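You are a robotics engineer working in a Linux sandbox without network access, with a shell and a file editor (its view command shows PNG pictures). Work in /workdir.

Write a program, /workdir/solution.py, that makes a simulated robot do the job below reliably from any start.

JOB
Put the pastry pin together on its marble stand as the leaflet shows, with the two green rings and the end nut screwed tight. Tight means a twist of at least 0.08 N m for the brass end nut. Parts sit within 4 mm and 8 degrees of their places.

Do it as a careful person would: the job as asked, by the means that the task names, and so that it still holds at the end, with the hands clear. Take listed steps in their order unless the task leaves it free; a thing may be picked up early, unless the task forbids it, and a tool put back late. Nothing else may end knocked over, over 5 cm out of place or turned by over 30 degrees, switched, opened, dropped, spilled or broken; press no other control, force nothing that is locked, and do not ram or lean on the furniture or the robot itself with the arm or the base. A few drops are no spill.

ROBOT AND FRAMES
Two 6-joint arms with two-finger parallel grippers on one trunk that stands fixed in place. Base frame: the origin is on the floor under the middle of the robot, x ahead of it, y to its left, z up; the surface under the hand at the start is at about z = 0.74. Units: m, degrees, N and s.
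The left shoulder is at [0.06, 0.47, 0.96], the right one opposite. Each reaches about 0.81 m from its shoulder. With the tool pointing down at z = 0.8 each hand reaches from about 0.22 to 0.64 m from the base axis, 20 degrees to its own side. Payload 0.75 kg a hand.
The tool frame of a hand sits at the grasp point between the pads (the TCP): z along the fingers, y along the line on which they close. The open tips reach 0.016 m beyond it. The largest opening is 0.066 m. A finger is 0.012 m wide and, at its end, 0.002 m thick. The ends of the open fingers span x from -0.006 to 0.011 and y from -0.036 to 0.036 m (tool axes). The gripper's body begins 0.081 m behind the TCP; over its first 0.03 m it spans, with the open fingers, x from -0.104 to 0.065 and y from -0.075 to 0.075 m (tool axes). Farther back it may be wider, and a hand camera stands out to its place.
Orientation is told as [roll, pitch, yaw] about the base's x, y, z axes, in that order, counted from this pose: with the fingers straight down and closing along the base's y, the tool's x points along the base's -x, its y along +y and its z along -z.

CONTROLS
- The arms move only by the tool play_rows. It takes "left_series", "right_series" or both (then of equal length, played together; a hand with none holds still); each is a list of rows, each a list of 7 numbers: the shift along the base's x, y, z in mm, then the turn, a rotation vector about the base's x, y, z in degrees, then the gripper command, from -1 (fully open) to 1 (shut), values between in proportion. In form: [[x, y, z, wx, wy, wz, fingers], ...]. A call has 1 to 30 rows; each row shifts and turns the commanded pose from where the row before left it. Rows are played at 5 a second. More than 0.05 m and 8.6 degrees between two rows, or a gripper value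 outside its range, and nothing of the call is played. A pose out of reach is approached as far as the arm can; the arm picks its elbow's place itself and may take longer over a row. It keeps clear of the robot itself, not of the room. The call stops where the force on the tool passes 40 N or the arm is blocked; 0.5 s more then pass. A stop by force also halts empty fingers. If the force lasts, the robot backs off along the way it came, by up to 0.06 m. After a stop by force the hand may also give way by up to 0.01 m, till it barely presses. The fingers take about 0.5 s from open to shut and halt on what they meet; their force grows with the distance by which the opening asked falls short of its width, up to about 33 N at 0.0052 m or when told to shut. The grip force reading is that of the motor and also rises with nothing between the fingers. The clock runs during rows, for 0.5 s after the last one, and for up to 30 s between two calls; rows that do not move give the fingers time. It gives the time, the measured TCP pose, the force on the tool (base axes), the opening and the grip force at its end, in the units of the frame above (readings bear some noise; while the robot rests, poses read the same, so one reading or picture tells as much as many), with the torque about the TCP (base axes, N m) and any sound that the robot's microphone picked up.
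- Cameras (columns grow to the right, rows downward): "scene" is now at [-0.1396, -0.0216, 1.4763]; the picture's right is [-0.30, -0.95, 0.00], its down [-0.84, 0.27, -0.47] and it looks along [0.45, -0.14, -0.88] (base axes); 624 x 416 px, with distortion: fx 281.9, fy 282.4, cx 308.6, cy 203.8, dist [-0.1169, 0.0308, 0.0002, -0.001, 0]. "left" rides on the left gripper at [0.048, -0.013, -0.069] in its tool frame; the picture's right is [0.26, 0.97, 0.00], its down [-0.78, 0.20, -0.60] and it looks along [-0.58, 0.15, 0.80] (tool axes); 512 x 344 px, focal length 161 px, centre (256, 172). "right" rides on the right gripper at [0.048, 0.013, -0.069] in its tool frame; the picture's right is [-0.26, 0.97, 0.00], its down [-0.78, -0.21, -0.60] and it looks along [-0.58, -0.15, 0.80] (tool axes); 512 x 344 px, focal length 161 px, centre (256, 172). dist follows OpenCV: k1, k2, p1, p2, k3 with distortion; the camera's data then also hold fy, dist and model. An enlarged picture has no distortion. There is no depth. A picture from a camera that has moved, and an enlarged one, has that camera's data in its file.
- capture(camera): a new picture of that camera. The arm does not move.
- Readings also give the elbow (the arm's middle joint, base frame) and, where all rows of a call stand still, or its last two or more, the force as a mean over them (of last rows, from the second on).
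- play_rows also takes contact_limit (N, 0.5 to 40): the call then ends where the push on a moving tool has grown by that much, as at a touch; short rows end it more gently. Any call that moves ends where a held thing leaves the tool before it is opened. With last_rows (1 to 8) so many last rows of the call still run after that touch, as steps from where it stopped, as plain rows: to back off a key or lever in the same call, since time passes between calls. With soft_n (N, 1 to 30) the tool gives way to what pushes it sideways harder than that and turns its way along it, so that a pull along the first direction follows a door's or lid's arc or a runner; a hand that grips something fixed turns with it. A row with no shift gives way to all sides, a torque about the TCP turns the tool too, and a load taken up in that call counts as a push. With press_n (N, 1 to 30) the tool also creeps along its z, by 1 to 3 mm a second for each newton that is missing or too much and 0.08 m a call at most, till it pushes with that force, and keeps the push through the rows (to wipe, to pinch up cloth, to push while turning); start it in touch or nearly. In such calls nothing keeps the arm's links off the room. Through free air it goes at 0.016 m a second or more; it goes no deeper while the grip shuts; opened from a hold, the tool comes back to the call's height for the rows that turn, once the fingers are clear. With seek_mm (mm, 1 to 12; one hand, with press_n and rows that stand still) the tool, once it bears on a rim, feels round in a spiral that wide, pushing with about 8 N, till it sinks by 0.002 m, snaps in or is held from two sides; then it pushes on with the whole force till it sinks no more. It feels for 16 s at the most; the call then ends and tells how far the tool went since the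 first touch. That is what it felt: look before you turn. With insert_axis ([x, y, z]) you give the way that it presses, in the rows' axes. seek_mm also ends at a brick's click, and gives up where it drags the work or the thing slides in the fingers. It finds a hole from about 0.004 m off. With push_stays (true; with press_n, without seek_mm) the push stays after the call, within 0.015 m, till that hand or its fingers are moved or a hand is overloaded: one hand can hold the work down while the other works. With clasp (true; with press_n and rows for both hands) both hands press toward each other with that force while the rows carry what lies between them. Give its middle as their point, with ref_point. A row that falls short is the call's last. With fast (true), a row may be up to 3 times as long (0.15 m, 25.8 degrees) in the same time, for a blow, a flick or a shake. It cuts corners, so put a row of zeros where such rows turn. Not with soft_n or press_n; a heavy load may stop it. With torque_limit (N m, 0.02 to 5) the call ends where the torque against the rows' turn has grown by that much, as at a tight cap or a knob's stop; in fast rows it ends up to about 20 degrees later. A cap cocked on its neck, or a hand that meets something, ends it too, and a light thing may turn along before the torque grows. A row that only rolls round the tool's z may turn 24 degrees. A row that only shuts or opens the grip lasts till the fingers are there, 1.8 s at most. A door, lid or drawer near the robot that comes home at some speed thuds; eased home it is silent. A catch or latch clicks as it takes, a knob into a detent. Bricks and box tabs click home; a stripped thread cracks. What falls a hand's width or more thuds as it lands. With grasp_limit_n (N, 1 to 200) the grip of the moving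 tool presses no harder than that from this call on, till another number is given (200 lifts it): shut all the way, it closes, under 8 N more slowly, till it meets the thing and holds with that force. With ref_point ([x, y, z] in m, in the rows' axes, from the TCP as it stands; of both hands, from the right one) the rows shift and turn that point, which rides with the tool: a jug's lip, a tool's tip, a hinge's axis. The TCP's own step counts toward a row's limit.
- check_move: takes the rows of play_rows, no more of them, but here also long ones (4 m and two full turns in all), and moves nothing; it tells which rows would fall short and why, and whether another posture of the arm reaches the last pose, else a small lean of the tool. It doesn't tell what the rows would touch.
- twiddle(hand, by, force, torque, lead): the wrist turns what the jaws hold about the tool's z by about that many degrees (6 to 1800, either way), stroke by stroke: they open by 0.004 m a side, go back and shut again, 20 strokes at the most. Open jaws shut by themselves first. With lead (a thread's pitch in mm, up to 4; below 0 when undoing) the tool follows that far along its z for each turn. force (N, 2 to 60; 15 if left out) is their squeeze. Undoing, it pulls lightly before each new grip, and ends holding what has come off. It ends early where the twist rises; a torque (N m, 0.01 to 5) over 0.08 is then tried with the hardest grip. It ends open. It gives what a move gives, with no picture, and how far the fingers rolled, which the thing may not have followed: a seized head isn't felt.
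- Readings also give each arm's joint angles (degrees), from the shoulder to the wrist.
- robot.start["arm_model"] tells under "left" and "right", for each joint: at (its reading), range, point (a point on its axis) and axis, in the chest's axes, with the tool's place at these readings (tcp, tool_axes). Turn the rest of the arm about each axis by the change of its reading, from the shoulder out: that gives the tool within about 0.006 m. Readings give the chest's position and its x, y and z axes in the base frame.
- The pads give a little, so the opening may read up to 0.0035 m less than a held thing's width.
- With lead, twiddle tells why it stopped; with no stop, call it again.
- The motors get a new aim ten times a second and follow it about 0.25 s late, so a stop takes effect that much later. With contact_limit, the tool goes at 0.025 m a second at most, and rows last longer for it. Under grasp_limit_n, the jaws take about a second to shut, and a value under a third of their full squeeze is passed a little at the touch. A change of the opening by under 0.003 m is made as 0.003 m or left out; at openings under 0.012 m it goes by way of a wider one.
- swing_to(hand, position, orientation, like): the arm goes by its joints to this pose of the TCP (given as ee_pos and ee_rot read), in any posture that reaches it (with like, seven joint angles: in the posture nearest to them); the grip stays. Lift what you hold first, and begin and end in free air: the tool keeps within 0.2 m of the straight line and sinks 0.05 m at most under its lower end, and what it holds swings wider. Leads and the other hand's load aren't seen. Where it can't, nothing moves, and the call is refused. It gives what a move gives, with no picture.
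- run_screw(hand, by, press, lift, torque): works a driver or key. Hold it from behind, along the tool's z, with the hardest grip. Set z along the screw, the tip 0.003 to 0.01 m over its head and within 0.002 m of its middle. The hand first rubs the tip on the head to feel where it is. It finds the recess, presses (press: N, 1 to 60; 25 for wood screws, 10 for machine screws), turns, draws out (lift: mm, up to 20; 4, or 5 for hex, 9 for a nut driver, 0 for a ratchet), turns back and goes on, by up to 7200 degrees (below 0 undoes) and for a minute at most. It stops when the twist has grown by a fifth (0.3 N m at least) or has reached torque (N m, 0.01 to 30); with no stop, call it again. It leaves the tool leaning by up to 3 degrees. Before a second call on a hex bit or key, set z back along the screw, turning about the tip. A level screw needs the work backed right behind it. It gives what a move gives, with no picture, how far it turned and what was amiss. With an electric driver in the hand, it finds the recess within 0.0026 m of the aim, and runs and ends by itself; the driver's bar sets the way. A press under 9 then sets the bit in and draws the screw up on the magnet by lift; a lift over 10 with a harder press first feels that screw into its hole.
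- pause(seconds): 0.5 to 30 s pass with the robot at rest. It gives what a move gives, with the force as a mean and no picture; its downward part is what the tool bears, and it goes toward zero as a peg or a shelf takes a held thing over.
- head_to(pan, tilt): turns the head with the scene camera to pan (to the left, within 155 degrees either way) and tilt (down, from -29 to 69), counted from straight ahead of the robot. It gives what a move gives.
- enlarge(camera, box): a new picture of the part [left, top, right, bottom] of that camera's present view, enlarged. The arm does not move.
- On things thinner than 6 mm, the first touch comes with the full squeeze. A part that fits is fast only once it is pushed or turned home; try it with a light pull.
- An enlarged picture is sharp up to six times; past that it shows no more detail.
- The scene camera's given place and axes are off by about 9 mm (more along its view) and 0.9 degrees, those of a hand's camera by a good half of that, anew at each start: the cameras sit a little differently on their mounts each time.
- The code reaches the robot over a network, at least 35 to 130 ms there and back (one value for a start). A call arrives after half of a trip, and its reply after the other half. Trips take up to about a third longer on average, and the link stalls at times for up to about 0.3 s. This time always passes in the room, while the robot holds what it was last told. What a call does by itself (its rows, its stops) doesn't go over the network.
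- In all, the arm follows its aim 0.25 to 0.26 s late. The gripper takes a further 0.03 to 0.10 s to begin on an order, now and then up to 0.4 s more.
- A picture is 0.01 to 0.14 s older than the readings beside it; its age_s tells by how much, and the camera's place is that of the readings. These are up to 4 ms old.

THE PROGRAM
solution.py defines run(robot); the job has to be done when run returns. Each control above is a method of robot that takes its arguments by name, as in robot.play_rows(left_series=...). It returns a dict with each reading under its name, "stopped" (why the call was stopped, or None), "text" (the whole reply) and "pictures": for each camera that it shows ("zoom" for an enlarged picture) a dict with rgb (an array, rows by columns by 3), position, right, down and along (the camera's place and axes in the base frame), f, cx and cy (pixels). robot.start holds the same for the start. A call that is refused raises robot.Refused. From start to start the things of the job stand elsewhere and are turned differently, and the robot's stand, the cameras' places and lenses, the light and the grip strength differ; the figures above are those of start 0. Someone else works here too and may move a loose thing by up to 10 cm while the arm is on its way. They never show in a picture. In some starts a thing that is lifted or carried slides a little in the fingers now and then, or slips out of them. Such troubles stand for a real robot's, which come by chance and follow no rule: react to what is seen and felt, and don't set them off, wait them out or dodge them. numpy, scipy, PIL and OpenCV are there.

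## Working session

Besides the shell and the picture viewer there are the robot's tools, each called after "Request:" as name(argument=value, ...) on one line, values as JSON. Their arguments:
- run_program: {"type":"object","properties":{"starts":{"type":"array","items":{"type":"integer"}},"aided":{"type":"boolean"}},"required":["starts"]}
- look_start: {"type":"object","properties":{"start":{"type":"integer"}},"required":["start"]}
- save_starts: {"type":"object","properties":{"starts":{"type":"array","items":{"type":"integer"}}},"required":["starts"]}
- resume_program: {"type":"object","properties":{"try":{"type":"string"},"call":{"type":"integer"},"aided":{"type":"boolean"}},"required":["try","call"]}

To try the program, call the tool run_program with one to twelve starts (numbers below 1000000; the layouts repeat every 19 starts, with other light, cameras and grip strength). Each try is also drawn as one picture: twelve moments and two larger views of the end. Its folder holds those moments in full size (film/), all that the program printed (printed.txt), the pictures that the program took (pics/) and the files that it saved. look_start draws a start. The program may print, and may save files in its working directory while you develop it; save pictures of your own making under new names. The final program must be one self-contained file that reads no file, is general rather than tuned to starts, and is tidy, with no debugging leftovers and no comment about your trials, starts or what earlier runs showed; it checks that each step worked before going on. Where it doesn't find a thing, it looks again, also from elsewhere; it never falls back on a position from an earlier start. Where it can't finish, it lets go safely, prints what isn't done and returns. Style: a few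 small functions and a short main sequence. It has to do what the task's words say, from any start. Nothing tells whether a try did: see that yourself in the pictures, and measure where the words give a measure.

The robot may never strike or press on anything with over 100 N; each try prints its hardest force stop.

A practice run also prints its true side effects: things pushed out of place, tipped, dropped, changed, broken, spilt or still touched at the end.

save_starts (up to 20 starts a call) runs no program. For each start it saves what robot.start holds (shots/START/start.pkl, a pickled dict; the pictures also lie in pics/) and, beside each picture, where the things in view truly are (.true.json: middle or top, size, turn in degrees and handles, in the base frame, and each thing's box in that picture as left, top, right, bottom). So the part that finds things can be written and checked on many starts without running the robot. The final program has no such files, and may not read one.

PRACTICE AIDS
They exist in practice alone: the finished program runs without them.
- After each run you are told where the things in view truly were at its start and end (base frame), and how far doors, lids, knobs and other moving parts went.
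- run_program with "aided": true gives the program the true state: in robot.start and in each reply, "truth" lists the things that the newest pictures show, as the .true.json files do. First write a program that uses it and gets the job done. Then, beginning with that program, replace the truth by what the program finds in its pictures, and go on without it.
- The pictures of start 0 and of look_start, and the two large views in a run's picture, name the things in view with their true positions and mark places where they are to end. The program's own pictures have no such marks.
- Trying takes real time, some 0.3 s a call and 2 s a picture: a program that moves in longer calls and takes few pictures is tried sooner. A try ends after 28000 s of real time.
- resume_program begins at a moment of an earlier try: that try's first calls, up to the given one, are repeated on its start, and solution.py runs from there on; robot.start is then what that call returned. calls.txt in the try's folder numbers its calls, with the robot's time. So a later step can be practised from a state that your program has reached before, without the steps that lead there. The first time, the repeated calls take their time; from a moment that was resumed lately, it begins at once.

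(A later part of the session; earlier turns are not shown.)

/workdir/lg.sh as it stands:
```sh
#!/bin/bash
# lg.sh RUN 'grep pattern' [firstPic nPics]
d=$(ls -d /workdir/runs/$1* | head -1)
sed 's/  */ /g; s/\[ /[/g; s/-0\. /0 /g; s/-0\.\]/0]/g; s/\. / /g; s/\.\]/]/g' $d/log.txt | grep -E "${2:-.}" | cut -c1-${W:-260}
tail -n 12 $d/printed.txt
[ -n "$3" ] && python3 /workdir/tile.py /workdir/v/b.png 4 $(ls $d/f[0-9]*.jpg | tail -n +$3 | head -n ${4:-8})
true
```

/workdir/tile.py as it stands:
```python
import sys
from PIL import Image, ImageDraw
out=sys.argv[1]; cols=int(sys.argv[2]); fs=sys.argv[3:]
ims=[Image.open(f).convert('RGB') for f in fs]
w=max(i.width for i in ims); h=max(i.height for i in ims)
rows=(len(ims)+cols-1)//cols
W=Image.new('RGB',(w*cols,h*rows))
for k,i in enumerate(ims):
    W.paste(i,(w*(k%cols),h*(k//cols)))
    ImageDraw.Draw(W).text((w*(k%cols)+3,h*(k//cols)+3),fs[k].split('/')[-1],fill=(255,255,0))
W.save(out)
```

```bash
cd /workdir && cat src/a_geom.py src/c_vis.py
```

```text
"""Put the pastry pin together on its stand.

Lengths are in mm, angles in degrees, and poses are 4 x 4 matrices in the base frame.
Every part is found by fitting a model of its edges to the pictures.
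"""
from contextlib import suppress
from functools import partial

import cv2
import numpy as np
from numpy.linalg import inv, norm
from scipy.linalg import block_diag
from scipy.spatial import ConvexHull, cKDTree
from scipy.spatial.transform import Rotation

TABLE = 740.0
DECK_FRONT, DECK_TOP = 205, 838


class Trouble(Exception):
    """A step could not be done."""


# ---------------------------------------------------------------- geometry

def unit(v):
    return v / np.maximum(norm(v, axis=-1, keepdims=True), 1e-12)


def pose(position, rotation=np.eye(3)):
    matrix = np.eye(4)
    matrix[:3, :3], matrix[:3, 3] = rotation, position
    return matrix


def shift(x=0, y=0, z=0):
    return pose([x, y, z])


def twist(six):
    return pose(six[:3], cv2.Rodrigues(np.radians(np.array(six[3:], float)))[0])


def turn(x=0, y=0, z=0):
    return twist([0, 0, 0, x, y, z])


def gap(start, end):
    """The shift and the rotation vector that take one pose to another."""
    spin = Rotation.from_matrix(end[:3, :3] @ start[:3, :3].T)
    return np.r_[end[:3, 3] - start[:3, 3], spin.as_rotvec(degrees=True)]


def nudged(start, six):
    return pose(start[:3, 3] + six[:3], twist(six)[:3, :3] @ start[:3, :3])


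def carry(matrix, points):
    return points @ matrix[:3, :3].T + matrix[:3, 3]


def grid(*axes):
    return np.stack(np.meshgrid(*axes), -1).reshape(-1, len(axes)).astype(float)


def spread(*sigmas):
    return np.diag(np.array(sigmas, float) ** 2)


def pivots(frame, angles):
    """The moves that turn things about the y of this frame."""
    return [frame @ turn(y=angle) @ inv(frame) for angle in angles]


def lying(height, heading):
    """The pose of a thing whose z is level and whose y points up."""
    return shift(z=TABLE + height) @ turn(z=heading + 90) @ turn(x=90)


# ---------------------------------------------------------------- shapes

class Lathe:
    """A body turned about z, given by the (z, radius) corners of its outside and its bore."""

    def __init__(self, outer, bore=()):
        self.outer, self.bore = np.array(outer, float), np.array(bore, float).reshape(-1, 2)
        self.corners = np.vstack([self.circle(z, r, 12)[0] for z, r in self.outer])
        levels = np.arange(self.outer[0, 0], self.outer[-1, 0], 8)
        self.cloud = np.vstack([self.corners] + [self.circle(z, np.interp(z, *self.outer.T), 12)[0] for z in levels])

    @staticmethod
    def circle(z, radius, count):
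        angle = np.arange(count) * 2 * np.pi / count
        c, s = np.cos(angle), np.sin(angle)
        return np.c_[c * radius, s * radius, 0 * c + z], np.c_[-s, c, 0 * c]

    def edges(self, eye):
        """Points on the rims and on the outline as seen from eye, with their directions."""
        found = [self.circle(z, r, int(16 + 1.5 * r)) for z, r in np.vstack([self.outer, self.bore]) if r]
        for (z0, r0), (z1, r1) in zip(self.outer, self.outer[1:]):
            if r0 == r1 and z1 - z0 > 3:
                z = np.linspace(z0, z1, int(6 + (z1 - z0) / 5))[1:-1]
                for sign in (1, -1):
                    angle = np.arctan2(eye[1], eye[0]) + sign * np.arccos(r0 / max(r0, norm(eye[:2])))
                    found.append((grid([r0 * np.cos(angle)], [r0 * np.sin(angle)], z), grid([0], [0], 0 * z + 1)))
        return [np.vstack(column) for column in zip(*found)]

    def hides(self, eye, points):
        """Which points lie behind the body; each ray is sampled where it crosses the bounding cylinder."""
        rays = eye - points + 1e-6
        square = (rays[:, :2] ** 2).sum(1)
        middle = -(points * rays)[:, :2].sum(1) / square
        half = np.sqrt((middle ** 2 + (self.outer[:, 1].max() ** 2 - (points[:, :2] ** 2).sum(1)) / square).clip(0))
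        low, high = np.sort((self.outer[[0, -1], 0] - points[:, 2:]) / rays[:, 2:]).T
        first, last = np.maximum(middle - half, low).clip(0, 1), np.minimum(middle + half, high).clip(0, 1)
        steps = first[:, None] + (last - first)[:, None] * np.linspace(0.1, 1, 30) ** 2
        along = points[:, None] + rays[:, None] * steps[..., None]
        radius, z = norm(along[..., :2], axis=2), along[..., 2]
        inside = (z > self.outer[0, 0] + 0.1) & (z < self.outer[-1, 0] - 0.1)
        inside &= radius < np.interp(z, *self.outer.T) - 0.1
        if len(self.bore):
            inside &= radius > np.interp(z, *self.bore.T) + 0.1
        return inside.any(1)


class Solid:
    """A body made of convex pieces, with the straight edges by which it is known."""

    def __init__(self, pieces, lines=(), cloud=None):
        self.pieces = [np.array(piece, float) for piece in pieces]
        self.corners = np.vstack(self.pieces)
        self.planes = [np.unique(ConvexHull(piece).equations.round(6), axis=0) for piece in self.pieces]
        self.points = self.directions = np.zeros((0, 3))
        for a, b in np.array(lines, float):
            steps = np.linspace(0, 1, int(min(6 + norm(b - a) / 4, 40)))[1:-1, None]
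            self.points = np.vstack([self.points, a + steps * (b - a)])
            self.directions = np.vstack([self.directions, 0 * steps + unit(b - a)])
        self.cloud = self.points if cloud is None else cloud

    def edges(self, eye):
        return self.points, self.directions

    def hides(self, eye, points):
        hidden = np.zeros(len(points), bool)
        for planes in self.planes:
            height = points @ planes[:, :3].T + planes[:, 3] + 0.1
            rate = (eye - points) @ planes[:, :3].T + 1e-9
            enter = np.where(rate < 0, -height / rate, 0).max(1)
            leave = np.where(rate > 0, -height / rate, 1).min(1)
            hidden |= np.maximum(enter, 0) < np.minimum(leave, 1)
        return hidden

    def distances(self, points):
        """How near the points come to each piece."""
        return np.array([(points @ p[:, :3].T + p[:, 3]).max(1).min(initial=99) for p in self.planes])


def stand_shape():
    pieces, lines = [grid([-36, 36], [0, 12.7], [-65, 65])], []
    rim = [(36, 65), (36, -65), (-36, -65), (-36, 65), (36, 65)]
    lines += [((a, y, b), (c, y, d)) for y in (2.9, 12.7) for (a, b), (c, d) in zip(rim, rim[1:])]
    vee = [(-32, 12.7), (-32, 43.2), (-27.2, 43.2), (0, 16), (27.2, 43.2), (32, 43.2), (32, 12.7)]
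    for ends in ((36, 60), (-36, -60)):
        pieces += [[(x, y, z) for x, y in half + [(0, 12.7)] for z in ends] for half in (vee[:4], vee[3:])]
        lines += [((*a, z), (*b, z)) for z in ends for a, b in zip(vee, vee[1:])]
        lines += [((*a, ends[0]), (*a, ends[1])) for a in vee[1:-1]]
    return Solid(pieces, lines)


def finger_shape(opening):
    marks = np.array([[9.0, 0.12, 15.84], [-0.8, 0, 15.41], [3.0, 1.58, -2.51], [-21.6, 4.96, -50],
                      [20.2, 3.62, -38], [13.1, 3.46, -45], [-12.6, 5.12, -52], [8.7, 0.79, 17],
                      [20.6, 21.87, -38]])
    body = np.vstack([grid([-0.8, 9], [0.3, 2], [15.5]), grid([-21, 24], [5.3, 24], [-48]),
                      grid([36], [6, 24], [-55]), grid([-20, 30], [7, 25], [-81])])
    pieces, lines = [], []
    for mirror in ([1, 1, 1], [1, -1, 1]):
        pieces.append((body + [0, opening / 2, 0]) * mirror)
        lines += list(((marks + [0, opening / 2, 0]) * mirror)[[[0, 1], [1, 3], [0, 4], [2, 5], [2, 6], [7, 8]]])
    return Solid(pieces, lines)


def leaflet_shape():
    """A card with a printed frame; it leans back by 30 degrees from its lower edge."""
    lean, lines = turn(z=30), []
    for y, z in ((2, 210), (2, -210), (9.5, 202), (9.5, -202)):
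        lines += [((0, y, 0), (0, y, z)), ((0, y, z), (0, 70, z))]
    face = grid([0], np.arange(2, 307, 16), np.arange(-210, 211, 15))
    return Solid([carry(lean, grid([0, -4], [2, 306], [-210, 210]))], carry(lean, np.array(lines)), carry(lean, face))


STAND, LEAFLET = stand_shape(), leaflet_shape()
SPIGOT = [(79, 23.9), (80, 23), (80.01, 15), (88.5, 15), (90, 13.5)]
BARREL = Lathe([(-z, r) for z, r in SPIGOT[::-1]] + SPIGOT, [(-90, 8), (-84, 4.4), (84, 4.4), (90, 8)])
RING = Lathe([(-4.5, 28), (4.5, 28)], [(-4.5, 16.7), (-3.2, 15.4), (3.2, 15.4), (4.5, 16.7)])
KNOB = [(0, 19), (5, 19), (5.01, 12.5), (67.7, 12.5), (70, 11)]
HANDLE = Lathe(KNOB, [(0, 7.3), (5, 4.5), (70, 4.5)])
AXLE = Lathe([(-260, 3), (-259, 4), (-0.01, 4)] + KNOB)
AXLE_END = Lathe([(-28, 4), (-0.01, 4)] + KNOB)
NUT = Lathe([(0, 13.1), (10.2, 13.1), (14.2, 10.9), (18, 0)], [(0, 5.5), (1.2, 4.3), (12, 4.3), (12.1, 0)])
BULK = Solid([grid([-28, 24], [-75, 75], [-110, -81]), grid([40, 66], [-24, 24], [-90, -65]),
              grid([-104, -58], [-23, 23], [-130, -90]), grid([-25, 25], [-30, 30], [-230, -110])])


# ---------------------------------------------------------------- seeing

class Thing:
    """A shape that stands in the room or rides on another thing or on an arm.

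    `doubt` tells in which ways its pose may vary as it rests; it is None while the thing has to be
    searched for. `rested` is where it was picked up.
    """

    def __init__(self, name, shape=None, place=np.eye(4), on=None):
        self.name, self.shape, self.local, self.on = name, shape, place, on
        self.error, self.doubt, self.rested = np.zeros(6), None, None

    @property
    def pose(self):
        return (self.on.pose @ self.local if self.on else self.local) @ twist(self.error)

    def put(self, place, on=None):
        self.local, self.on, self.error = inv(on.pose) @ place if on else place, on, np.zeros(6)


class View:
    """A picture without distortion, and the camera that took it."""

    def __init__(self, camera, picture, screens=()):
        self.camera, self.screens, self.rgb, self.focal = camera, list(screens), picture['rgb'], picture['f']
        self.centre = np.array([picture['cx'], picture['cy']]) - 0.5
        self.size = np.array(self.rgb.shape[1::-1])
        self.image = cv2.GaussianBlur(np.sqrt(self.rgb.astype(np.float32) + 4) * 16, (0, 0), 0.8)
        self.maps = None

    def pixels(self, points):
        return points[..., :2] / np.maximum(points[..., 2:], 1) * self.focal + self.centre

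    def project(self, points):
        return self.pixels(carry(inv(self.camera.pose), points))

    def sample(self, image, points):
        column, row = (self.project(points) + 0.5).astype(int).clip(0, self.size - 1).T
        return image[row, column]

    def outline(self, thing, others, border=-4):
        """The thing's edge points that nothing hides, in its own frame, and their normals in the picture."""
        eye, place = self.camera.pose[:3, 3], thing.pose
        points, directions = thing.shape.edges(carry(inv(place), eye))
        world = carry(place, points)
        pixels = self.project(world)
        along = unit(self.project(carry(place, points + directions * 0.1)) - pixels)
        seen = (pixels > -border).all(1) & (pixels < self.size + border).all(1)
        for other in {thing, *others, *self.screens}:
            back = inv(other.pose)
            seen[seen] = ~other.shape.hides(carry(back, eye), carry(back, world[seen]))
        return points[seen], along[seen, ::-1] * [-1, 1]

    def match(self, pixels, normals, span):
        """How far along each normal the nearest clear edge lies, and how clear it is."""
        steps = np.arange(-span - 1, span + 1.5, 0.5)
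        colours = 0
        for aside in (-1.5, 0, 1.5):
            spots = (pixels + aside * normals[:, ::-1] * [1, -1])[:, None] + steps[:, None] * normals[:, None]
            colours += cv2.remap(self.image, np.float32(spots), None, cv2.INTER_LINEAR, None, cv2.BORDER_REPLICATE)
        slope = norm(colours[:, 4:] - colours[:, :-4], axis=2) / 6
        before, here, after, steps = slope[:, :-2], slope[:, 1:-1], slope[:, 2:], steps[3:-3]
        merit = (here >= after) * (here > before) * np.sqrt(here) * np.exp(-2 * (steps / span) ** 2)
        best = np.arange(len(pixels)), merit.argmax(1)
        a, b, c = before[best], here[best], after[best]
        distance = steps[best[1]] + 0.25 * ((a - c) / (a - 2 * b + c - 1e-6)).clip(-1, 1)
        return distance, (merit[best] > 0) * b * b / (b * b + 9)

    def scores(self, things, shifts):
        """How well the picture's edges suit the things at each of many shifts."""
        if self.maps is None:
            across, down = [cv2.Sobel(self.image, cv2.CV_32F, *d, scale=1 / 8) for d in ((1, 0), (0, 1))]
            self.maps = []
            for c, s in np.float32([(np.cos(a), np.sin(a)) for a in np.arange(12) * np.pi / 12]):
                edge = (norm(across * c + down * s, axis=2) - 1.5 * norm(down * c - across * s, axis=2)).clip(0)
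                edge = cv2.GaussianBlur(cv2.dilate(edge / (edge + 4), np.ones((5, 5))), (0, 0), 1.7)
                self.maps.append(np.pad(edge, 1, constant_values=0.2))
        back = inv(self.camera.pose)
        shifts = np.float32(shifts @ back[:3, :3].T).T
        marks = []
        for thing in things:
            points, normals = self.outline(thing, things, border=200)
            marks += zip(carry(back @ thing.pose, points), np.arctan2(normals[:, 1], normals[:, 0]))
        marks, total = marks[::len(marks) // 130 + 1], np.zeros(shifts.shape[1])
        for point, angle in marks:
            moved = shifts + np.float32(point)[:, None]
            spots = moved[:2] * (self.focal / moved[2].clip(1)) + np.float32(self.centre[:, None] + 1.5)
            column, row = spots.astype(int).clip(0, self.size[:, None] + 1)
            total += self.maps[round(angle * 12 / np.pi) % 12][row, column]
        return total / max(len(marks), 1)


def fit(view, things, free, guess=None, spans=(9, 6, 4, 2.5, 2)):
    """Adjust the errors of `free` ({owner: covariance}) until the things' edges lie on the picture's.

    `guess` moves all the things roughly to where they are seen. Returns the share of their
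    edges that is found in the picture, and the covariance that is left.
    """
    start = np.concatenate([owner.error for owner in free])
    values, vectors = np.linalg.eigh(block_diag(*free.values()))
    basis = vectors[:, values > 1e-9] * np.sqrt(values[values > 1e-9])
    ends = np.cumsum([len(owner.error) for owner in free])

    def pixels(x, outlines, move=np.eye(4)):
        for owner, error in zip(free, np.split(start + basis @ x, ends)):
            owner.error = error
        return view.project(np.vstack([carry(move @ t.pose, o[0]) for t, o in zip(things, outlines)]))

    x = np.zeros(basis.shape[1])
    for k, span in enumerate(spans if guess is None else (50, *spans)):
        outlines = [view.outline(thing, things) for thing in things]
        now, normals = pixels(x, outlines), np.vstack([o[1] for o in outlines])
        if len(now) < 15:
            return 0, None
        if k == 0 and guess is not None:
            miss, weight = ((pixels(x, outlines, guess) - now) * normals).sum(1), np.ones(len(now))
        else:
            miss, weight = view.match(now, normals, span)
        slope = np.array([((pixels(x + d, outlines) - now) * normals).sum(1) for d in np.eye(len(x)) * 1e-3]).T * 1e3
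        step = 0 * x
        for softness in (2, 4, 4, 4):
            weighted = slope.T * weight / (1 + ((miss - slope @ step) * softness / span) ** 2) / 4
            information = weighted @ slope + np.eye(len(x))
            step = np.linalg.solve(information, weighted @ miss - x)
        x = x + step
        pixels(x, outlines)
    return (weight * (abs(miss) < 1.1)).sum() / max(len(miss), 30), basis @ inv(information) @ basis.T


def enlarged(robot, name, lens, points, most):
    """An enlarged picture of the points (given in the camera's frame); lens is a plain picture."""
    size = np.array(lens['rgb'].shape[1::-1])
    flat = points[:, :2] / points[:, 2:].clip(10)
    flat = flat * (1 + lens.get('dist', [0])[0] * (flat ** 2).sum(1, keepdims=True).clip(0, 1))
    spots = (flat * lens['f'] + [lens['cx'], lens['cy']]).clip(0, size)
    half = size / 2 * np.clip(max(np.ptp(spots, axis=0) / size), 1 / most, 1)
    middle = ((spots.max(0) + spots.min(0)) / 2).clip(half, size - half)
    box = [int(edge) for edge in np.r_[middle - half, middle + half]]
    return robot.enlarge(camera=name, box=box)['pictures']['zoom']


def joined(pictures):
    """One wide picture out of several enlarged ones of the same view."""
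    focal = pictures[0]['f']
    corners = np.vstack([(np.array([(0, 0), p['rgb'].shape[1::-1]]) - [p['cx'], p['cy']]) * focal / p['f']
                         for p in pictures])
    centre, size = -corners.min(0), np.ptp(corners, axis=0).astype(int)
    rgb = np.zeros((size[1], size[0], 3), np.uint8)
    for border in (cv2.BORDER_REPLICATE, cv2.BORDER_TRANSPARENT):
        for p in pictures:
            scale = focal / p['f']
            warp = np.c_[np.eye(2) * scale, centre - 0.5 - scale * (np.array([p['cx'], p['cy']]) - 0.5)]
            cv2.warpAffine(p['rgb'], warp, tuple(size.tolist()), rgb, borderMode=border)
    return {'rgb': rgb, 'f': focal, 'cx': centre[0], 'cy': centre[1]}
```

```bash
cd /workdir && W=200 ./lg.sh 058_start215 'STEP|TROUBLE|COURSE|search|TRUE|SOUND' | head -120
```

```text
[10] search scene stand True [518.27 -78.03 724.6 ] [-0.02 1 0 ]
[10] search scene barrel True [411.53 -28.78 780.97] [-0.1 0.99 0 ]
[10] search scene axle True [359.38 -180.17 765.99] [0.1 -0.99 0 ]
[10] search scene leaflet True [610.24 -77.82 740.29] [0.11 0.99 0 ]
[12] search scene loose handle True [525.67 53.27 739.99] [0 0 1]
[12] search scene end nut True [443.22 122.47 740 ] [0 0 1]
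[12] search scene green ring True [524.23 -209.88 744.49] [0 0 1]
[12] search scene green ring True [382.5 -315.6 744.49] [0 0 1]
[13] TRUE [0.525, -0.062, 0.762] 92.0 | barrel [105 -9 52] t90 | green [-1 -46 -132] t0 | green [143 -46 -235] t0 | axle [170 -24 -3] t90 | loose [-9 -15 131] t0 | brass [72 -41 202] t0
[13] STEP calibrate the left arm real 110s
[30] TRUE [0.525, -0.062, 0.762] 92.0 | barrel [105 -9 52] t90 | green [-1 -46 -132] t0 | green [143 -46 -235] t0 | axle [170 -24 -3] t90 | loose [-9 -15 131] t0 | brass [72 -41 202] t0
[30] STEP calibrate the right arm real 149s
[48] TRUE [0.525, -0.062, 0.762] 92.0 | barrel [105 -9 52] t90 | green [-1 -46 -132] t0 | green [143 -46 -235] t0 | axle [170 -24 -3] t90 | loose [-9 -15 131] t0 | brass [72 -41 202] t0
[48] STEP move the loose handle aside real 188s
[49] COURSE left loose handle cost 1.4 spin 270 pen 0
[56] COURSE left table cost 1.1 spin 270 pen 0
[68] search scene loose handle True [370.96 194.77 739.99] [0 0 1]
[69] TRUE [0.525, -0.062, 0.762] 92.0 | barrel [105 -9 52] t90 | green [-1 -46 -132] t0 | green [143 -46 -235] t0 | axle [170 -24 -3] t90 | loose [143 -15 276] t0 | brass [72 -41 202] t0
[69] STEP lay the barrel on the stand real 220s
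[69] COURSE right stand cost 1.1 spin 60 pen 0
[70] COURSE right barrel cost 1.1 spin 70 pen 0
[103] TRUE [0.525, -0.062, 0.762] 92.0 | barrel [0 0 3] t90 | green [-1 -46 -132] t0 | green [143 -46 -235] t0 | axle [171 -24 -3] t90 | loose [143 -15 276] t0 | brass [72 -41 202] t0
[103] STEP fit the left ring real 263s
[104] COURSE right green ring cost 1.9 spin 250 pen 0
[130] COURSE left pin cost 8.0 spin 270 pen 0
[132] COURSE right barrel cost 1.3 spin 260 pen 0.0
[163] search scene loose handle True [375.04 178.46 758.99] [-0.11 -0.99 -0.1 ]
[165] TRUE [0.525, -0.062, 0.762] 92.0 | barrel [0 0 3] t90 | green [-1 -46 -132] t0 | green [-1 -1 88] t90 | axle [171 -24 -3] t90 | loose [144 -34 225] t96 | brass [72 -41 202] t0
[165] STEP move the loose handle aside real 387s
[166] COURSE left loose handle cost 1.6 spin 260 pen 0
[176] COURSE left table cost 1.1 spin 250 pen 0
[189] search scene loose handle True [391.12 372.63 758.6 ] [-0.59 -0.8 -0.1 ]
[191] TRUE [0.525, -0.062, 0.762] 92.0 | barrel [0 0 3] t90 | green [-1 -46 -132] t0 | green [-1 -1 88] t90 | axle [171 -24 -3] t90 | loose [140 -34 426] t96 | brass [72 -41 202] t0
[191] STEP move the loose handle aside real 433s
[192] COURSE left loose handle cost 1.1 spin 250 pen 0
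[201] COURSE left table cost 1.2 spin 250 pen 0
[212] search scene loose handle True [354.67 281.19 758.23] [-0.48 -0.87 -0.11]
[214] TRUE [0.525, -0.062, 0.762] 92.0 | barrel [0 0 3] t90 | green [-1 -46 -132] t0 | green [-1 -1 88] t90 | axle [171 -24 -3] t90 | loose [176 -34 332] t96 | brass [72 -41 202] t0
[214] STEP move the loose handle aside real 472s
[215] COURSE left loose handle cost 5.5 spin 270 pen 0
[223] COURSE left table cost 4.1 spin 290 pen 0
[234] search scene loose handle True [397.81 289.72 758.2 ] [-0.64 -0.76 -0.1 ]
[236] TRUE [0.525, -0.062, 0.762] 92.0 | barrel [0 0 3] t90 | green [-1 -46 -132] t0 | green [-1 -1 88] t90 | axle [171 -24 -3] t90 | loose [137 -34 344] t96 | brass [72 -41 202] t0
[236] STEP move the loose handle aside real 511s
[237] COURSE left loose handle cost 1.2 spin 250 pen 0
[246] COURSE left table cost 1.1 spin 250 pen 0
[258] search scene loose handle True [382.45 372.04 758.66] [-0.61 -0.79 -0.11]
[260] TRUE [0.525, -0.062, 0.762] 92.0 | barrel [0 0 3] t90 | green [-1 -46 -132] t0 | green [-1 -1 88] t90 | axle [171 -24 -3] t90 | loose [149 -35 425] t96 | brass [72 -41 202] t0
[260] STEP move the loose handle aside real 549s
[261] COURSE left loose handle cost 1.1 spin 250 pen 0
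[270] COURSE left table cost 1.1 spin 250 pen 0
[283] search scene loose handle True [377.68 378.35 758.31] [-0.55 -0.83 -0.1 ]
[285] TRUE [0.525, -0.062, 0.762] 92.0 | barrel [0 0 3] t90 | green [-1 -46 -132] t0 | green [-1 -1 88] t90 | axle [171 -24 -3] t90 | loose [152 -34 431] t96 | brass [72 -41 202] t0
[285] STEP move the loose handle aside real 589s
[286] COURSE left loose handle cost 1.1 spin 250 pen 0
[295] COURSE left table cost 1.2 spin 250 pen 0
[307] search scene loose handle True [379.08 285.83 757.95] [-0.54 -0.84 -0.1 ]
[309] TRUE [0.525, -0.062, 0.762] 92.0 | barrel [0 0 3] t90 | green [-1 -46 -132] t0 | green [-1 -1 88] t90 | axle [171 -24 -3] t90 | loose [152 -35 338] t96 | brass [72 -41 202] t0
[309] STEP move the loose handle aside real 625s
[310] COURSE left loose handle cost 1.2 spin 250 pen 0
[319] COURSE left table cost 1.1 spin 250 pen 0
[330] search scene loose handle False [379.51 375.69 757.88] [-0.57 -0.82 -0.1 ]
[331] search left loose handle False [379.51 375.69 757.88] [-0.57 -0.82 -0.1 ]
[332] search right loose handle False [379.51 375.69 757.88] [-0.57 -0.82 -0.1 ]
[332] TROUBLE the loose handle is not found @ find < refresh < run < run < <module> < _run_code
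[336] search scene loose handle True [380.42 373.62 759.21] [-0.61 -0.78 -0.11]
[338] TRUE [0.525, -0.062, 0.762] 92.0 | barrel [0 0 3] t90 | green [-1 -46 -132] t0 | green [-1 -1 88] t90 | axle [171 -24 -3] t90 | loose [149 -35 428] t96 | brass [72 -41 202] t0
[338] STEP move the loose handle aside real 696s
[339] COURSE left loose handle cost 1.1 spin 250 pen 0
[349] COURSE left table cost 1.3 spin 260 pen 0
[360] search scene loose handle True [382.91 221.47 759.29] [-0.63 -0.77 -0.11]
[362] TRUE [0.525, -0.062, 0.762] 92.0 | barrel [0 0 3] t90 | green [-1 -46 -132] t0 | green [-1 -1 88] t90 | axle [171 -24 -3] t90 | loose [151 -34 276] t96 | brass [72 -41 202] t0
[362] STEP move the loose handle aside real 736s
[363] COURSE left loose handle cost 1.4 spin 240 pen 0
[371] TROUBLE the way to the loose handle is blocked @ grasp < pick < move_aside < run < run < <module>
[379] search scene loose handle False [382.56 222.56 759.54] [-0.58 -0.81 -0.1 ]
[380] search left loose handle False [382.56 222.56 759.54] [-0.58 -0.81 -0.1 ]
[381] search right loose handle False [382.56 222.56 759.54] [-0.58 -0.81 -0.1 ]
[381] TROUBLE the loose handle is not found @ find < refresh < run < run < <module> < _run_code
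[385] search scene loose handle True [383.22 222.43 758.93] [-0.63 -0.77 -0.11]
[387] TRUE [0.525, -0.062, 0.762] 92.0 | barrel [0 0 3] t90 | green [-1 -46 -132] t0 | green [-1 -1 88] t90 | axle [171 -24 -3] t90 | loose [151 -34 276] t96 | brass [72 -41 202] t0
[387] STEP move the loose handle aside real 796s
[388] COURSE left loose handle cost 1.4 spin 240 pen 0
[396] TROUBLE the way to the loose handle is blocked @ grasp < pick < move_aside < run < run < <module>
[404] search scene loose handle True [383.02 221.34 759.23] [-0.64 -0.76 -0.11]
[406] TRUE [0.525, -0.062, 0.762] 92.0 | barrel [0 0 3] t90 | green [-1 -46 -132] t0 | green [-1 -1 88] t90 | axle [171 -24 -3] t90 | loose [151 -34 276] t96 | brass [72 -41 202] t0
[406] STEP move the loose handle aside real 827s
[407] COURSE left loose handle cost 1.4 spin 240 pen 0
[414] TROUBLE the way to the loose handle is blocked @ grasp < pick < move_aside < run < run < <module>
[422] search scene loose handle True [382.91 222.63 758.99] [-0.64 -0.76 -0.1 ]
[424] TRUE [0.525, -0.062, 0.762] 92.0 | barrel [0 0 3] t90 | green [-1 -46 -132] t0 | green [-1 -1 88] t90 | axle [171 -24 -3] t90 | loose [151 -34 276] t96 | brass [72 -41 202] t0
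[424] STEP move the loose handle aside real 857s
[425] COURSE left loose handle cost 1.5 spin 240 pen 0
[433] TROUBLE the way to the loose handle is blocked @ grasp < pick < move_aside < run < run < <module>
[441] search scene loose handle True [383.28 222.33 758.92] [-0.63 -0.77 -0.1 ]
[443] TRUE [0.525, -0.062, 0.762] 92.0 | barrel [0 0 3] t90 | green [-1 -46 -132] t0 | green [-1 -1 88] t90 | axle [171 -24 -3] t90 | loose [151 -34 276] t96 | brass [72 -41 202] t0
[443] STEP move the loose handle aside real 887s
[444] COURSE left loose handle cost 1.4 spin 240 pen 0
[451] TROUBLE the way to the loose handle is blocked @ grasp < pick < move_aside < run < run < <module>
[459] search scene loose handle True [382.93 221.23 759.16] [-0.64 -0.76 -0.11]
[461] TRUE [0.525, -0.062, 0.762] 92.0 | barrel [0 0 3] t90 | green [-1 -46 -132] t0 | green [-1 -1 88] t90 | axle [171 -24 -3] t90 | loose [151 -34 276] t96 | brass [72 -41 202] t0
[461] STEP move the loose handle aside real 916s
[462] COURSE left loose handle cost 1.4 spin 240 pen 0
[469] TROUBLE the way to the loose handle is blocked @ grasp < pick < move_aside < run < run < <module>
[477] search scene loose handle True [383.08 222.71 758.91] [-0.64 -0.76 -0.11]
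[479] TRUE [0.525, -0.062, 0.762] 92.0 | barrel [0 0 3] t90 | green [-1 -46 -132] t0 | green [-1 -1 88] t90 | axle [171 -24 -3] t90 | loose [151 -34 276] t96 | brass [72 -41 202] t0
[479] STEP move the loose handle aside real 945s
[480] COURSE left loose handle cost 1.4 spin 240 pen 0
[487] TROUBLE the way to the loose handle is blocked @ grasp < pick < move_aside < run < run < <module>
[495] search scene loose handle True [382.95 222.09 759.03] [-0.64 -0.76 -0.11]
[497] TRUE [0.525, -0.062, 0.762] 92.0 | barrel [0 0 3] t90 | green [-1 -46 -132] t0 | green [-1 -1 88] t90 | axle [171 -24 -3] t90 | loose [151 -34 276] t96 | brass [72 -41 202] t0
[497] STEP move the loose handle aside real 974s
[498] COURSE left loose handle cost 1.4 spin 240 pen 0
[505] TROUBLE the way to the loose handle is blocked @ grasp < pick < move_aside < run < run < <module>
[513] search scene loose handle True [383.02 221.59 759.07] [-0.63 -0.77 -0.1 ]
[515] TRUE [0.525, -0.062, 0.762] 92.0 | barrel [0 0 3] t90 | green [-1 -46 -132] t0 | green [-1 -1 88] t90 | axle [171 -24 -3] t90 | loose [151 -34 276] t96 | brass [72 -41 202] t0
[515] STEP move the loose handle aside real 1004s
[516] COURSE left loose handle cost 1.4 spin 240 pen 0
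[523] TROUBLE the way to the loose handle is blocked @ grasp < pick < move_aside < run < run < <module>
[531] search scene loose handle True [383 222.48 758.94] [-0.64 -0.76 -0.11]
```

```bash
cd /workdir && ls runs/058_start215/ | head -20; ls runs/058_start215/film; python3 tile.py v/b.png 2 runs/058_start216/f025.jpg runs/058_start1002/f022.jpg; W=200 ./lg.sh 058_start216 | sed -n 20,60p
```

```text
c103.pkl
c13.pkl
c165.pkl
c191.pkl
c214.pkl
c236.pkl
c260.pkl
c285.pkl
c30.pkl
c309.pkl
c338.pkl
c362.pkl
c387.pkl
c406.pkl
c424.pkl
c443.pkl
c461.pkl
c479.pkl
c48.pkl
c497.pkl
00_0s.png
01_58s.png
02_136s.png
03_207s.png
04_386s.png
05_552s.png
06_688s.png
07_749s.png
08_849s.png
09_913s.png
10_992s.png
11_1029s.png
[12] f004 scene 0.86 axle[0 0 0 0 0 0]
[12] HEAD
[13] TRUE [0.449, -0.035, 0.762] 90.0 | barrel [84 -9 40] t90 | green [22 -46 -125] t0 | green [117 -46 -235] t0 | axle [154 -24 -7] t90 | loose [-33 -15 168] t0 | brass [54 -41 223] t0
[13] STEP calibrate the left arm real 108s
[15] f005 left 0.84 left[-8.6 -13.8 -7.4 2 -2.2 -3.2] barrel[0.4 -0.3 -0.9 0 0 -0.1]
[18] f006 left 0.78 left[-0.5 -1.1 2.1 -0.4 -0.8 0.2] barrel[0.3 0.1 0.3 0 0 0 ]
[21] f007 left 0.81 left[1 -0.2 1.1 0.1 0 0 ] barrel[-0.1 0.4 -0.1 0 0 0.1]
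[23] f008 left 0.72 left[0.2 -0.8 0.2 0.1 -0.1 0 ] barrel[0.1 0.3 0.8 0 0 -0.2]
[27] f009 scene 0.87 stand[0 0 0 0 0 0]
[27] f009 scene 0.9 barrel[-0.7 -0.4 0 0 0 0 ]
[27] f009 scene 0.87 axle[0 0 0 0 0 0]
[27] f009 scene 0.76 handle[0 0 0 0 0 0]
[27] f009 scene 0.87 nd nut[0 0 0 0 0 0]
[27] f009 scene 0.85 n ring[0 0 0 0 0 0]
[27] f009 scene 0.84 n ring[0 0 0 0 0 0]
[29] f010 scene 0.87 stand[0 0 0 0 0 0]
[29] f010 scene 0.89 barrel[0 0 0 0 0 0]
[29] f010 scene 0.86 axle[0 0 0 0 0 0]
[29] f010 scene 0.75 handle[0 0 0 0 0 0]
[29] f010 scene 0.87 nd nut[0 0 0 0 0 0]
[29] f010 scene 0.87 n ring[0 0 0 0 0 0]
[29] f010 scene 0.84 n ring[0 0 0 0 0 0]
[29] HEAD
[30] TRUE [0.449, -0.035, 0.762] 90.0 | barrel [84 -9 40] t90 | green [22 -46 -125] t0 | green [117 -46 -235] t0 | axle [154 -24 -7] t90 | loose [-33 -15 168] t0 | brass [54 -41 223] t0
[30] STEP calibrate the right arm real 143s
[32] f011 right 0.82 right[-3.7 -11.8 2.1 0.8 3.9 -2.8] barrel[0.7 -0.2 0.2 0.1 0 0.1]
[35] f012 right 0.86 right[-1.5 -1.8 1.4 0.4 -1.1 -1.1] barrel[-0.3 0.2 -0.8 0 0 0 ]
[37] f013 right 0.83 right[-0.2 0.4 0.1 0.1 0 0 ] barrel[0 0.2 -0.3 0 0 -0.1]
[40] f014 right 0.82 right[0.4 -0.3 -0.1 0 0 0 ] barrel[0.2 -0.1 0.3 0 0 -0.1]
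[44] f015 scene 0.87 stand[0 0 0 0 0 0]
[44] f015 scene 0.88 barrel[-0.3 -0.1 0 0 0 0.1]
[44] f015 scene 0.86 axle[0 0 0 0 0 0]
[44] f015 scene 0.75 handle[0 0 0 0 0 0]
[44] f015 scene 0.86 nd nut[0 0 0 0 0 0]
[44] f015 scene 0.87 n ring[0 0 0 0 0 0]
[44] f015 scene 0.84 n ring[0 0 0 0 0 0]
[46] f016 scene 0.87 stand[0 0 0 0 0 0]
[46] f016 scene 0.88 barrel[0 0 0 0 0 0]
[46] f016 scene 0.86 axle[0 0 0 0 0 0]
[46] f016 scene 0.76 handle[0 0 0 0 0 0]
[46] f016 scene 0.85 nd nut[0 0 0 0 0 0]
```

View /workdir/v/b.png

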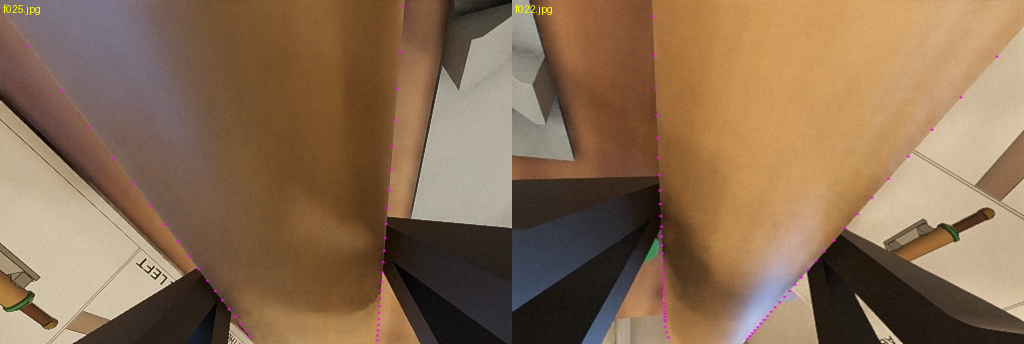

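```bash
cd /workdir && W=200 ./lg.sh 058_start216 | grep -n -A40 'STEP lay the barrel' | head -60; W=200 ./lg.sh 058_start1002 | grep -A16 'STEP lay the barrel' | head -40; cat t20.py src/dbg_draw.py
```

```text
101:[89] STEP lay the barrel on the stand real 239s
102-[89] COURSE right stand cost 1.1 spin 80 pen 0
103-[90] COURSE right barrel cost 1.1 spin 80 pen 0
104-[93] f023 right 0.91 right[0 0 0.2 0 0 0 ] barrel[-0.5 -2.5 -0.1 0 0 0.2]
105-[95] settle right [0.5 0.2 -3.9]0.4 [1.2 1.6 0.9]0.4
106-[96] f024 right 0.89 right[0 0 0.2 0 0 0 ] barrel[0.1 0.6 -0.1 0 0 -0.1]
107-[100] settle right [1.5 1.4 -0.7]0.6 [-1.6 0.7 -0.2]0.4 [-1.3 -0.3 -0.3]0.3 [-0.4 0 0.7]0.2
108-[101] fingers right 0 -> 47.0 32.3
109-[104] f025 right 0.86 barrel[-0.2 -0.2 -0.6 0 -0.1 0.1]
110-[104] f025 right 0.0 right[0 0 0 0 0 0] stand[0 0 0 0 0 0]
111-[104] TROUBLE the right hand does not see the stand @ see_pin < lay_barrel < run < run < <module> < _run_code
112-[107] COURSE right table cost 1.1 spin 80 pen 0
113-[110] settle right [-0.7 1.7 2 ]0.3 [-1.5 1 0.5]0.3
114-[119] search scene barrel True [360.39 -3.92 781.04] [0.05 1 0 ]
115-[119] f026 scene 0.87 stand[0.3 -0.7 0 0 0 0 ]
116-[119] f026 scene 0.9 axle[0.1 -0.7 0 -0.1 0 0.2]
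117-[119] f026 scene 0.8 handle[0.1 -0.8 0 0 0 0 ]
118-[119] f026 scene 0.85 nd nut[0.2 -1.2 0 0 0 0 ]
119-[119] f026 scene 0.88 n ring[0.3 -0.9 0 0 0 0 ]
120-[119] f026 scene 0.85 n ring[0.3 -0.8 0 0 0 0 ]
121-[119] HEAD
122-[120] TRUE [0.449, -0.035, 0.762] 90.0 | barrel [85 -9 42] t90 | green [22 -46 -125] t0 | green [117 -46 -235] t0 | axle [155 -24 -7] t90 | loose [137 -15 284] t0 | brass [140 -41 419] t0
123:[120] STEP lay the barrel on the stand real 290s
124-[120] COURSE right stand cost 1.1 spin 80 pen 0
125-[121] COURSE right barrel cost 1.1 spin 80 pen 0
126-[124] f027 right 0.9 right[0 0 0.1 0 0 0 ] barrel[-0.4 -1.5 -0.1 0 0 0.1]
127-[125] settle right [0.2 1.9 1.4]0.5
128-[126] f028 right 0.89 right[0 0 0.1 0 0 0 ] barrel[0 0.3 -0.1 0 0 0 ]
129-[128] settle right [0.8 1.1 1 ]0.1 [-0.2 0.7 0.6]0.1
130-[129] fingers right 0 -> 47.0 33.3
131-[132] f029 right 0.81 barrel[-0.1 -0.2 -0.4 0 0 0 ]
132-[132] f029 right 0.0 right[0 0 0 0 0 0] stand[0 0 0 0 0 0]
133-[132] TROUBLE the right hand does not see the stand @ see_pin < lay_barrel < run < run < <module> < _run_code
134-[135] COURSE right table cost 1.1 spin 80 pen 0
135-[137] settle right [0.1 0.6 0.2]0.3
136-[146] search scene barrel True [359.81 1.78 781.04] [0.05 1 0 ]
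137-[146] f030 scene 0.85 stand[-0.5 1.3 0 0 0 0 ]
138-[146] f030 scene 0.88 axle[-0.5 1.4 0 0 0 0.2]
139-[146] f030 scene 0.79 handle[-0.3 1.5 0 0 0 0 ]
140-[146] f030 scene 0.8 nd nut[-0.2 1.7 0 0 0 0 ]
141-[146] f030 scene 0.85 n ring[-0.6 1.7 0 0 0 0 ]
142-[146] f030 scene 0.85 n ring[-0.7 1.5 0 0 0 0 ]
143-[146] HEAD
144-[147] TRUE [0.449, -0.035, 0.762] 90.0 | barrel [85 -9 46] t90 | green [22 -46 -125] t0 | green [117 -46 -235] t0 | axle [155 -24 -7] t90 | loose [137 -15 284] t0 | brass [140 -41 419] t0
145:[147] STEP lay the barrel on the stand real 337s
146-[147] COURSE right stand cost 1.1 spin 80 pen 0
147-[148] COURSE right barrel cost 1.1 spin 80 pen 0
148-[151] f031 right 0.91 right[0 0 0 0 0 0] barrel[-0.4 -2.4 0 0 0 0.1]
149-[155] settle right [1.9 -0.5 4 ]0.6 [-1.6 -1.8 2.3]0.4 [-0.4 0.7 3.2]0.4 [-1.1 -0.1 1.7]0.1
150-[156] f032 right 0.87 right[0 0 0.1 0 0 0 ] barrel[0.2 -0.3 -0.1 0 0 -0.1]
151-[160] settle right [0.8 -1.5 -0.7]0.4 [0.4 -1.8 -0.1]0.3 [-1 -1.2 0.2]0.4 [-0.3 -1.2 0.2]0.2
152-[161] fingers right 0 -> 47.0 32.6
153-[164] f033 right 0.85 barrel[0 -0.1 0.1 0 0.1 0 ]
154-[164] f033 right 0.0 right[0 0 0 0 0 0] stand[0 0 0 0 0 0]
155-[164] TROUBLE the right hand does not see the stand @ see_pin < lay_barrel < run < run < <module> < _run_code
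156-[167] COURSE right table cost 1.1 spin 80 pen 0
157-[169] settle right [0.2 -0.2 -0.1]0.2
158-[178] search scene barrel True [360.75 2.98 781.02] [0.05 1 0 ]
159-[178] f034 scene 0.88 stand[0.2 -0.5 0 0 0 0 ]
160-[178] f034 scene 0.88 axle[0.9 0.2 0 0 0 -0.1]
[72] STEP lay the barrel on the stand real 214s
[72] COURSE left stand cost 1.1 spin 250 pen 0
[73] COURSE left barrel cost 1.0 spin 270 pen 0
[75] f020 left 0.97 left[0 0 -0.1 0 0 0 ] barrel[0.3 1.8 0 0 0 0.1]
[76] settle left [-0.1 0.4 -0.8]0.2
[77] f021 left 0.97 left[0 0 0.2 0 0 0 ] barrel[0.1 -0.1 -0.1 0 0 0 ]
[78] settle left [-0.4 -0.6 -0.5]0.3
[79] fingers left 0 -> 47.5 22.6
[82] f022 left 0.86 barrel[0 0 -0.1 -0.1 -0.5 -0.2]
[82] f022 left 0.0 left[0 0 0 0 0 0] stand[0 0 0 0 0 0]
[82] TROUBLE the left hand does not see the stand @ see_pin < lay_barrel < run < run < <module> < _run_code
[85] COURSE left table cost 1.0 spin 270 pen 0
[88] settle left [0.4 -0.7 -2.7]0.2 [1 -0.6 0.2]0.1
[96] search scene barrel True [357.44 78.09 781.08] [-0.05 1 0 ]
[96] f023 scene 0.88 stand[0.5 0 0 0 0 0 ]
[96] f023 scene 0.86 axle[0.4 -0.2 0 0 0 0.1]
[96] f023 scene 0.79 handle[0.3 -0.2 0 0 0 0 ]
--
[97] STEP lay the barrel on the stand real 256s
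[97] COURSE left stand cost 1.1 spin 250 pen 0
[98] COURSE left barrel cost 1.0 spin 270 pen 0
[100] f024 left 0.97 left[0 0 -0.3 0 0 0 ] barrel[-0.4 1.3 0.1 0 0 0 ]
[101] settle left [-1.4 -1 0.5]0.4
[102] f025 left 0.97 left[0 0 0.1 0 0 0 ] barrel[0.2 0.2 0 0 0 -0.1]
[107] settle left [-0.5 -0.7 1.4]0.1 [0.7 -1.7 1.8]0.6 [-0.8 0.1 -1.1]0.3 [-0.5 1 -1.1]0.3 [-0.2 0.3 0.4]0.2
[108] fingers left 0 -> 47.5 21.6
[111] f026 left 0.86 barrel[-0.1 0 -0.2 0 -0.3 -0.1]
[111] f026 left 0.0 left[0 0 0 0 0 0] stand[0 0 0 0 0 0]
[111] TROUBLE the left hand does not see the stand @ see_pin < lay_barrel < run < run < <module> < _run_code
[114] COURSE left table cost 1.0 spin 270 pen 0
[116] settle left [1 -1 0.4]0.4
[124] search scene barrel True [356.79 77.45 781.09] [-0.04 1 0 ]
[124] f027 scene 0.87 stand[-0.8 0 0 0 0 -0.1]
[124] f027 scene 0.81 axle[-0.8 0 0 0 0 0 ]
[124] f027 scene 0.83 handle[-0.6 0.3 0 0 0 0 ]
--
[125] STEP lay the barrel on the stand real 302s
[125] COURSE left stand cost 1.1 spin 250 pen 0
[126] COURSE left barrel cost 1.0 spin 270 pen 0
[128] f028 left 0.97 left[0 0 -0.2 0 0 0 ] barrel[0.3 1.4 0.1 0 0 0.1]
import pickle,sys
exec(open('lib.py').read())
class R: pass
def restore(path):
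    robot=R()
    class U(pickle.Unpickler):
        def persistent_load(s,p): return robot if p=='robot' else globals()[p[1:]]
    with open('/workdir/runs/'+path+'.pkl','rb') as f:
        n,robot.start=pickle.load(f); b=U(f).load()
    for a in b.arms: a.pair=b.arms
    return b
np.set_printoptions(precision=1,suppress=True,linewidth=200)

np.set_printoptions(precision=2,suppress=True,linewidth=220)
def draw(view,things,k=1):
    im=cv2.resize(view.rgb,None,fx=k,fy=k,interpolation=cv2.INTER_CUBIC)
    for t in things:
        for p in view.project(carry(t.pose,view.outline(t,things)[0])):
            cv2.circle(im,tuple(int(a) for a in ((p+.5)*k-.5)*16),int(10),(255,0,255),-1,cv2.LINE_AA,4)
    return im
def sheet(name,ims,cols=2):
    h=max(i.shape[0] for i in ims); w=max(i.shape[1] for i in ims); rows=-(-len(ims)//cols)
    W=np.zeros((h*rows,w*cols,3),np.uint8)
    for k,i in enumerate(ims): W[h*(k//cols):,w*(k%cols):][:i.shape[0],:i.shape[1]]=i
    cv2.imwrite(name,W[...,::-1])
```

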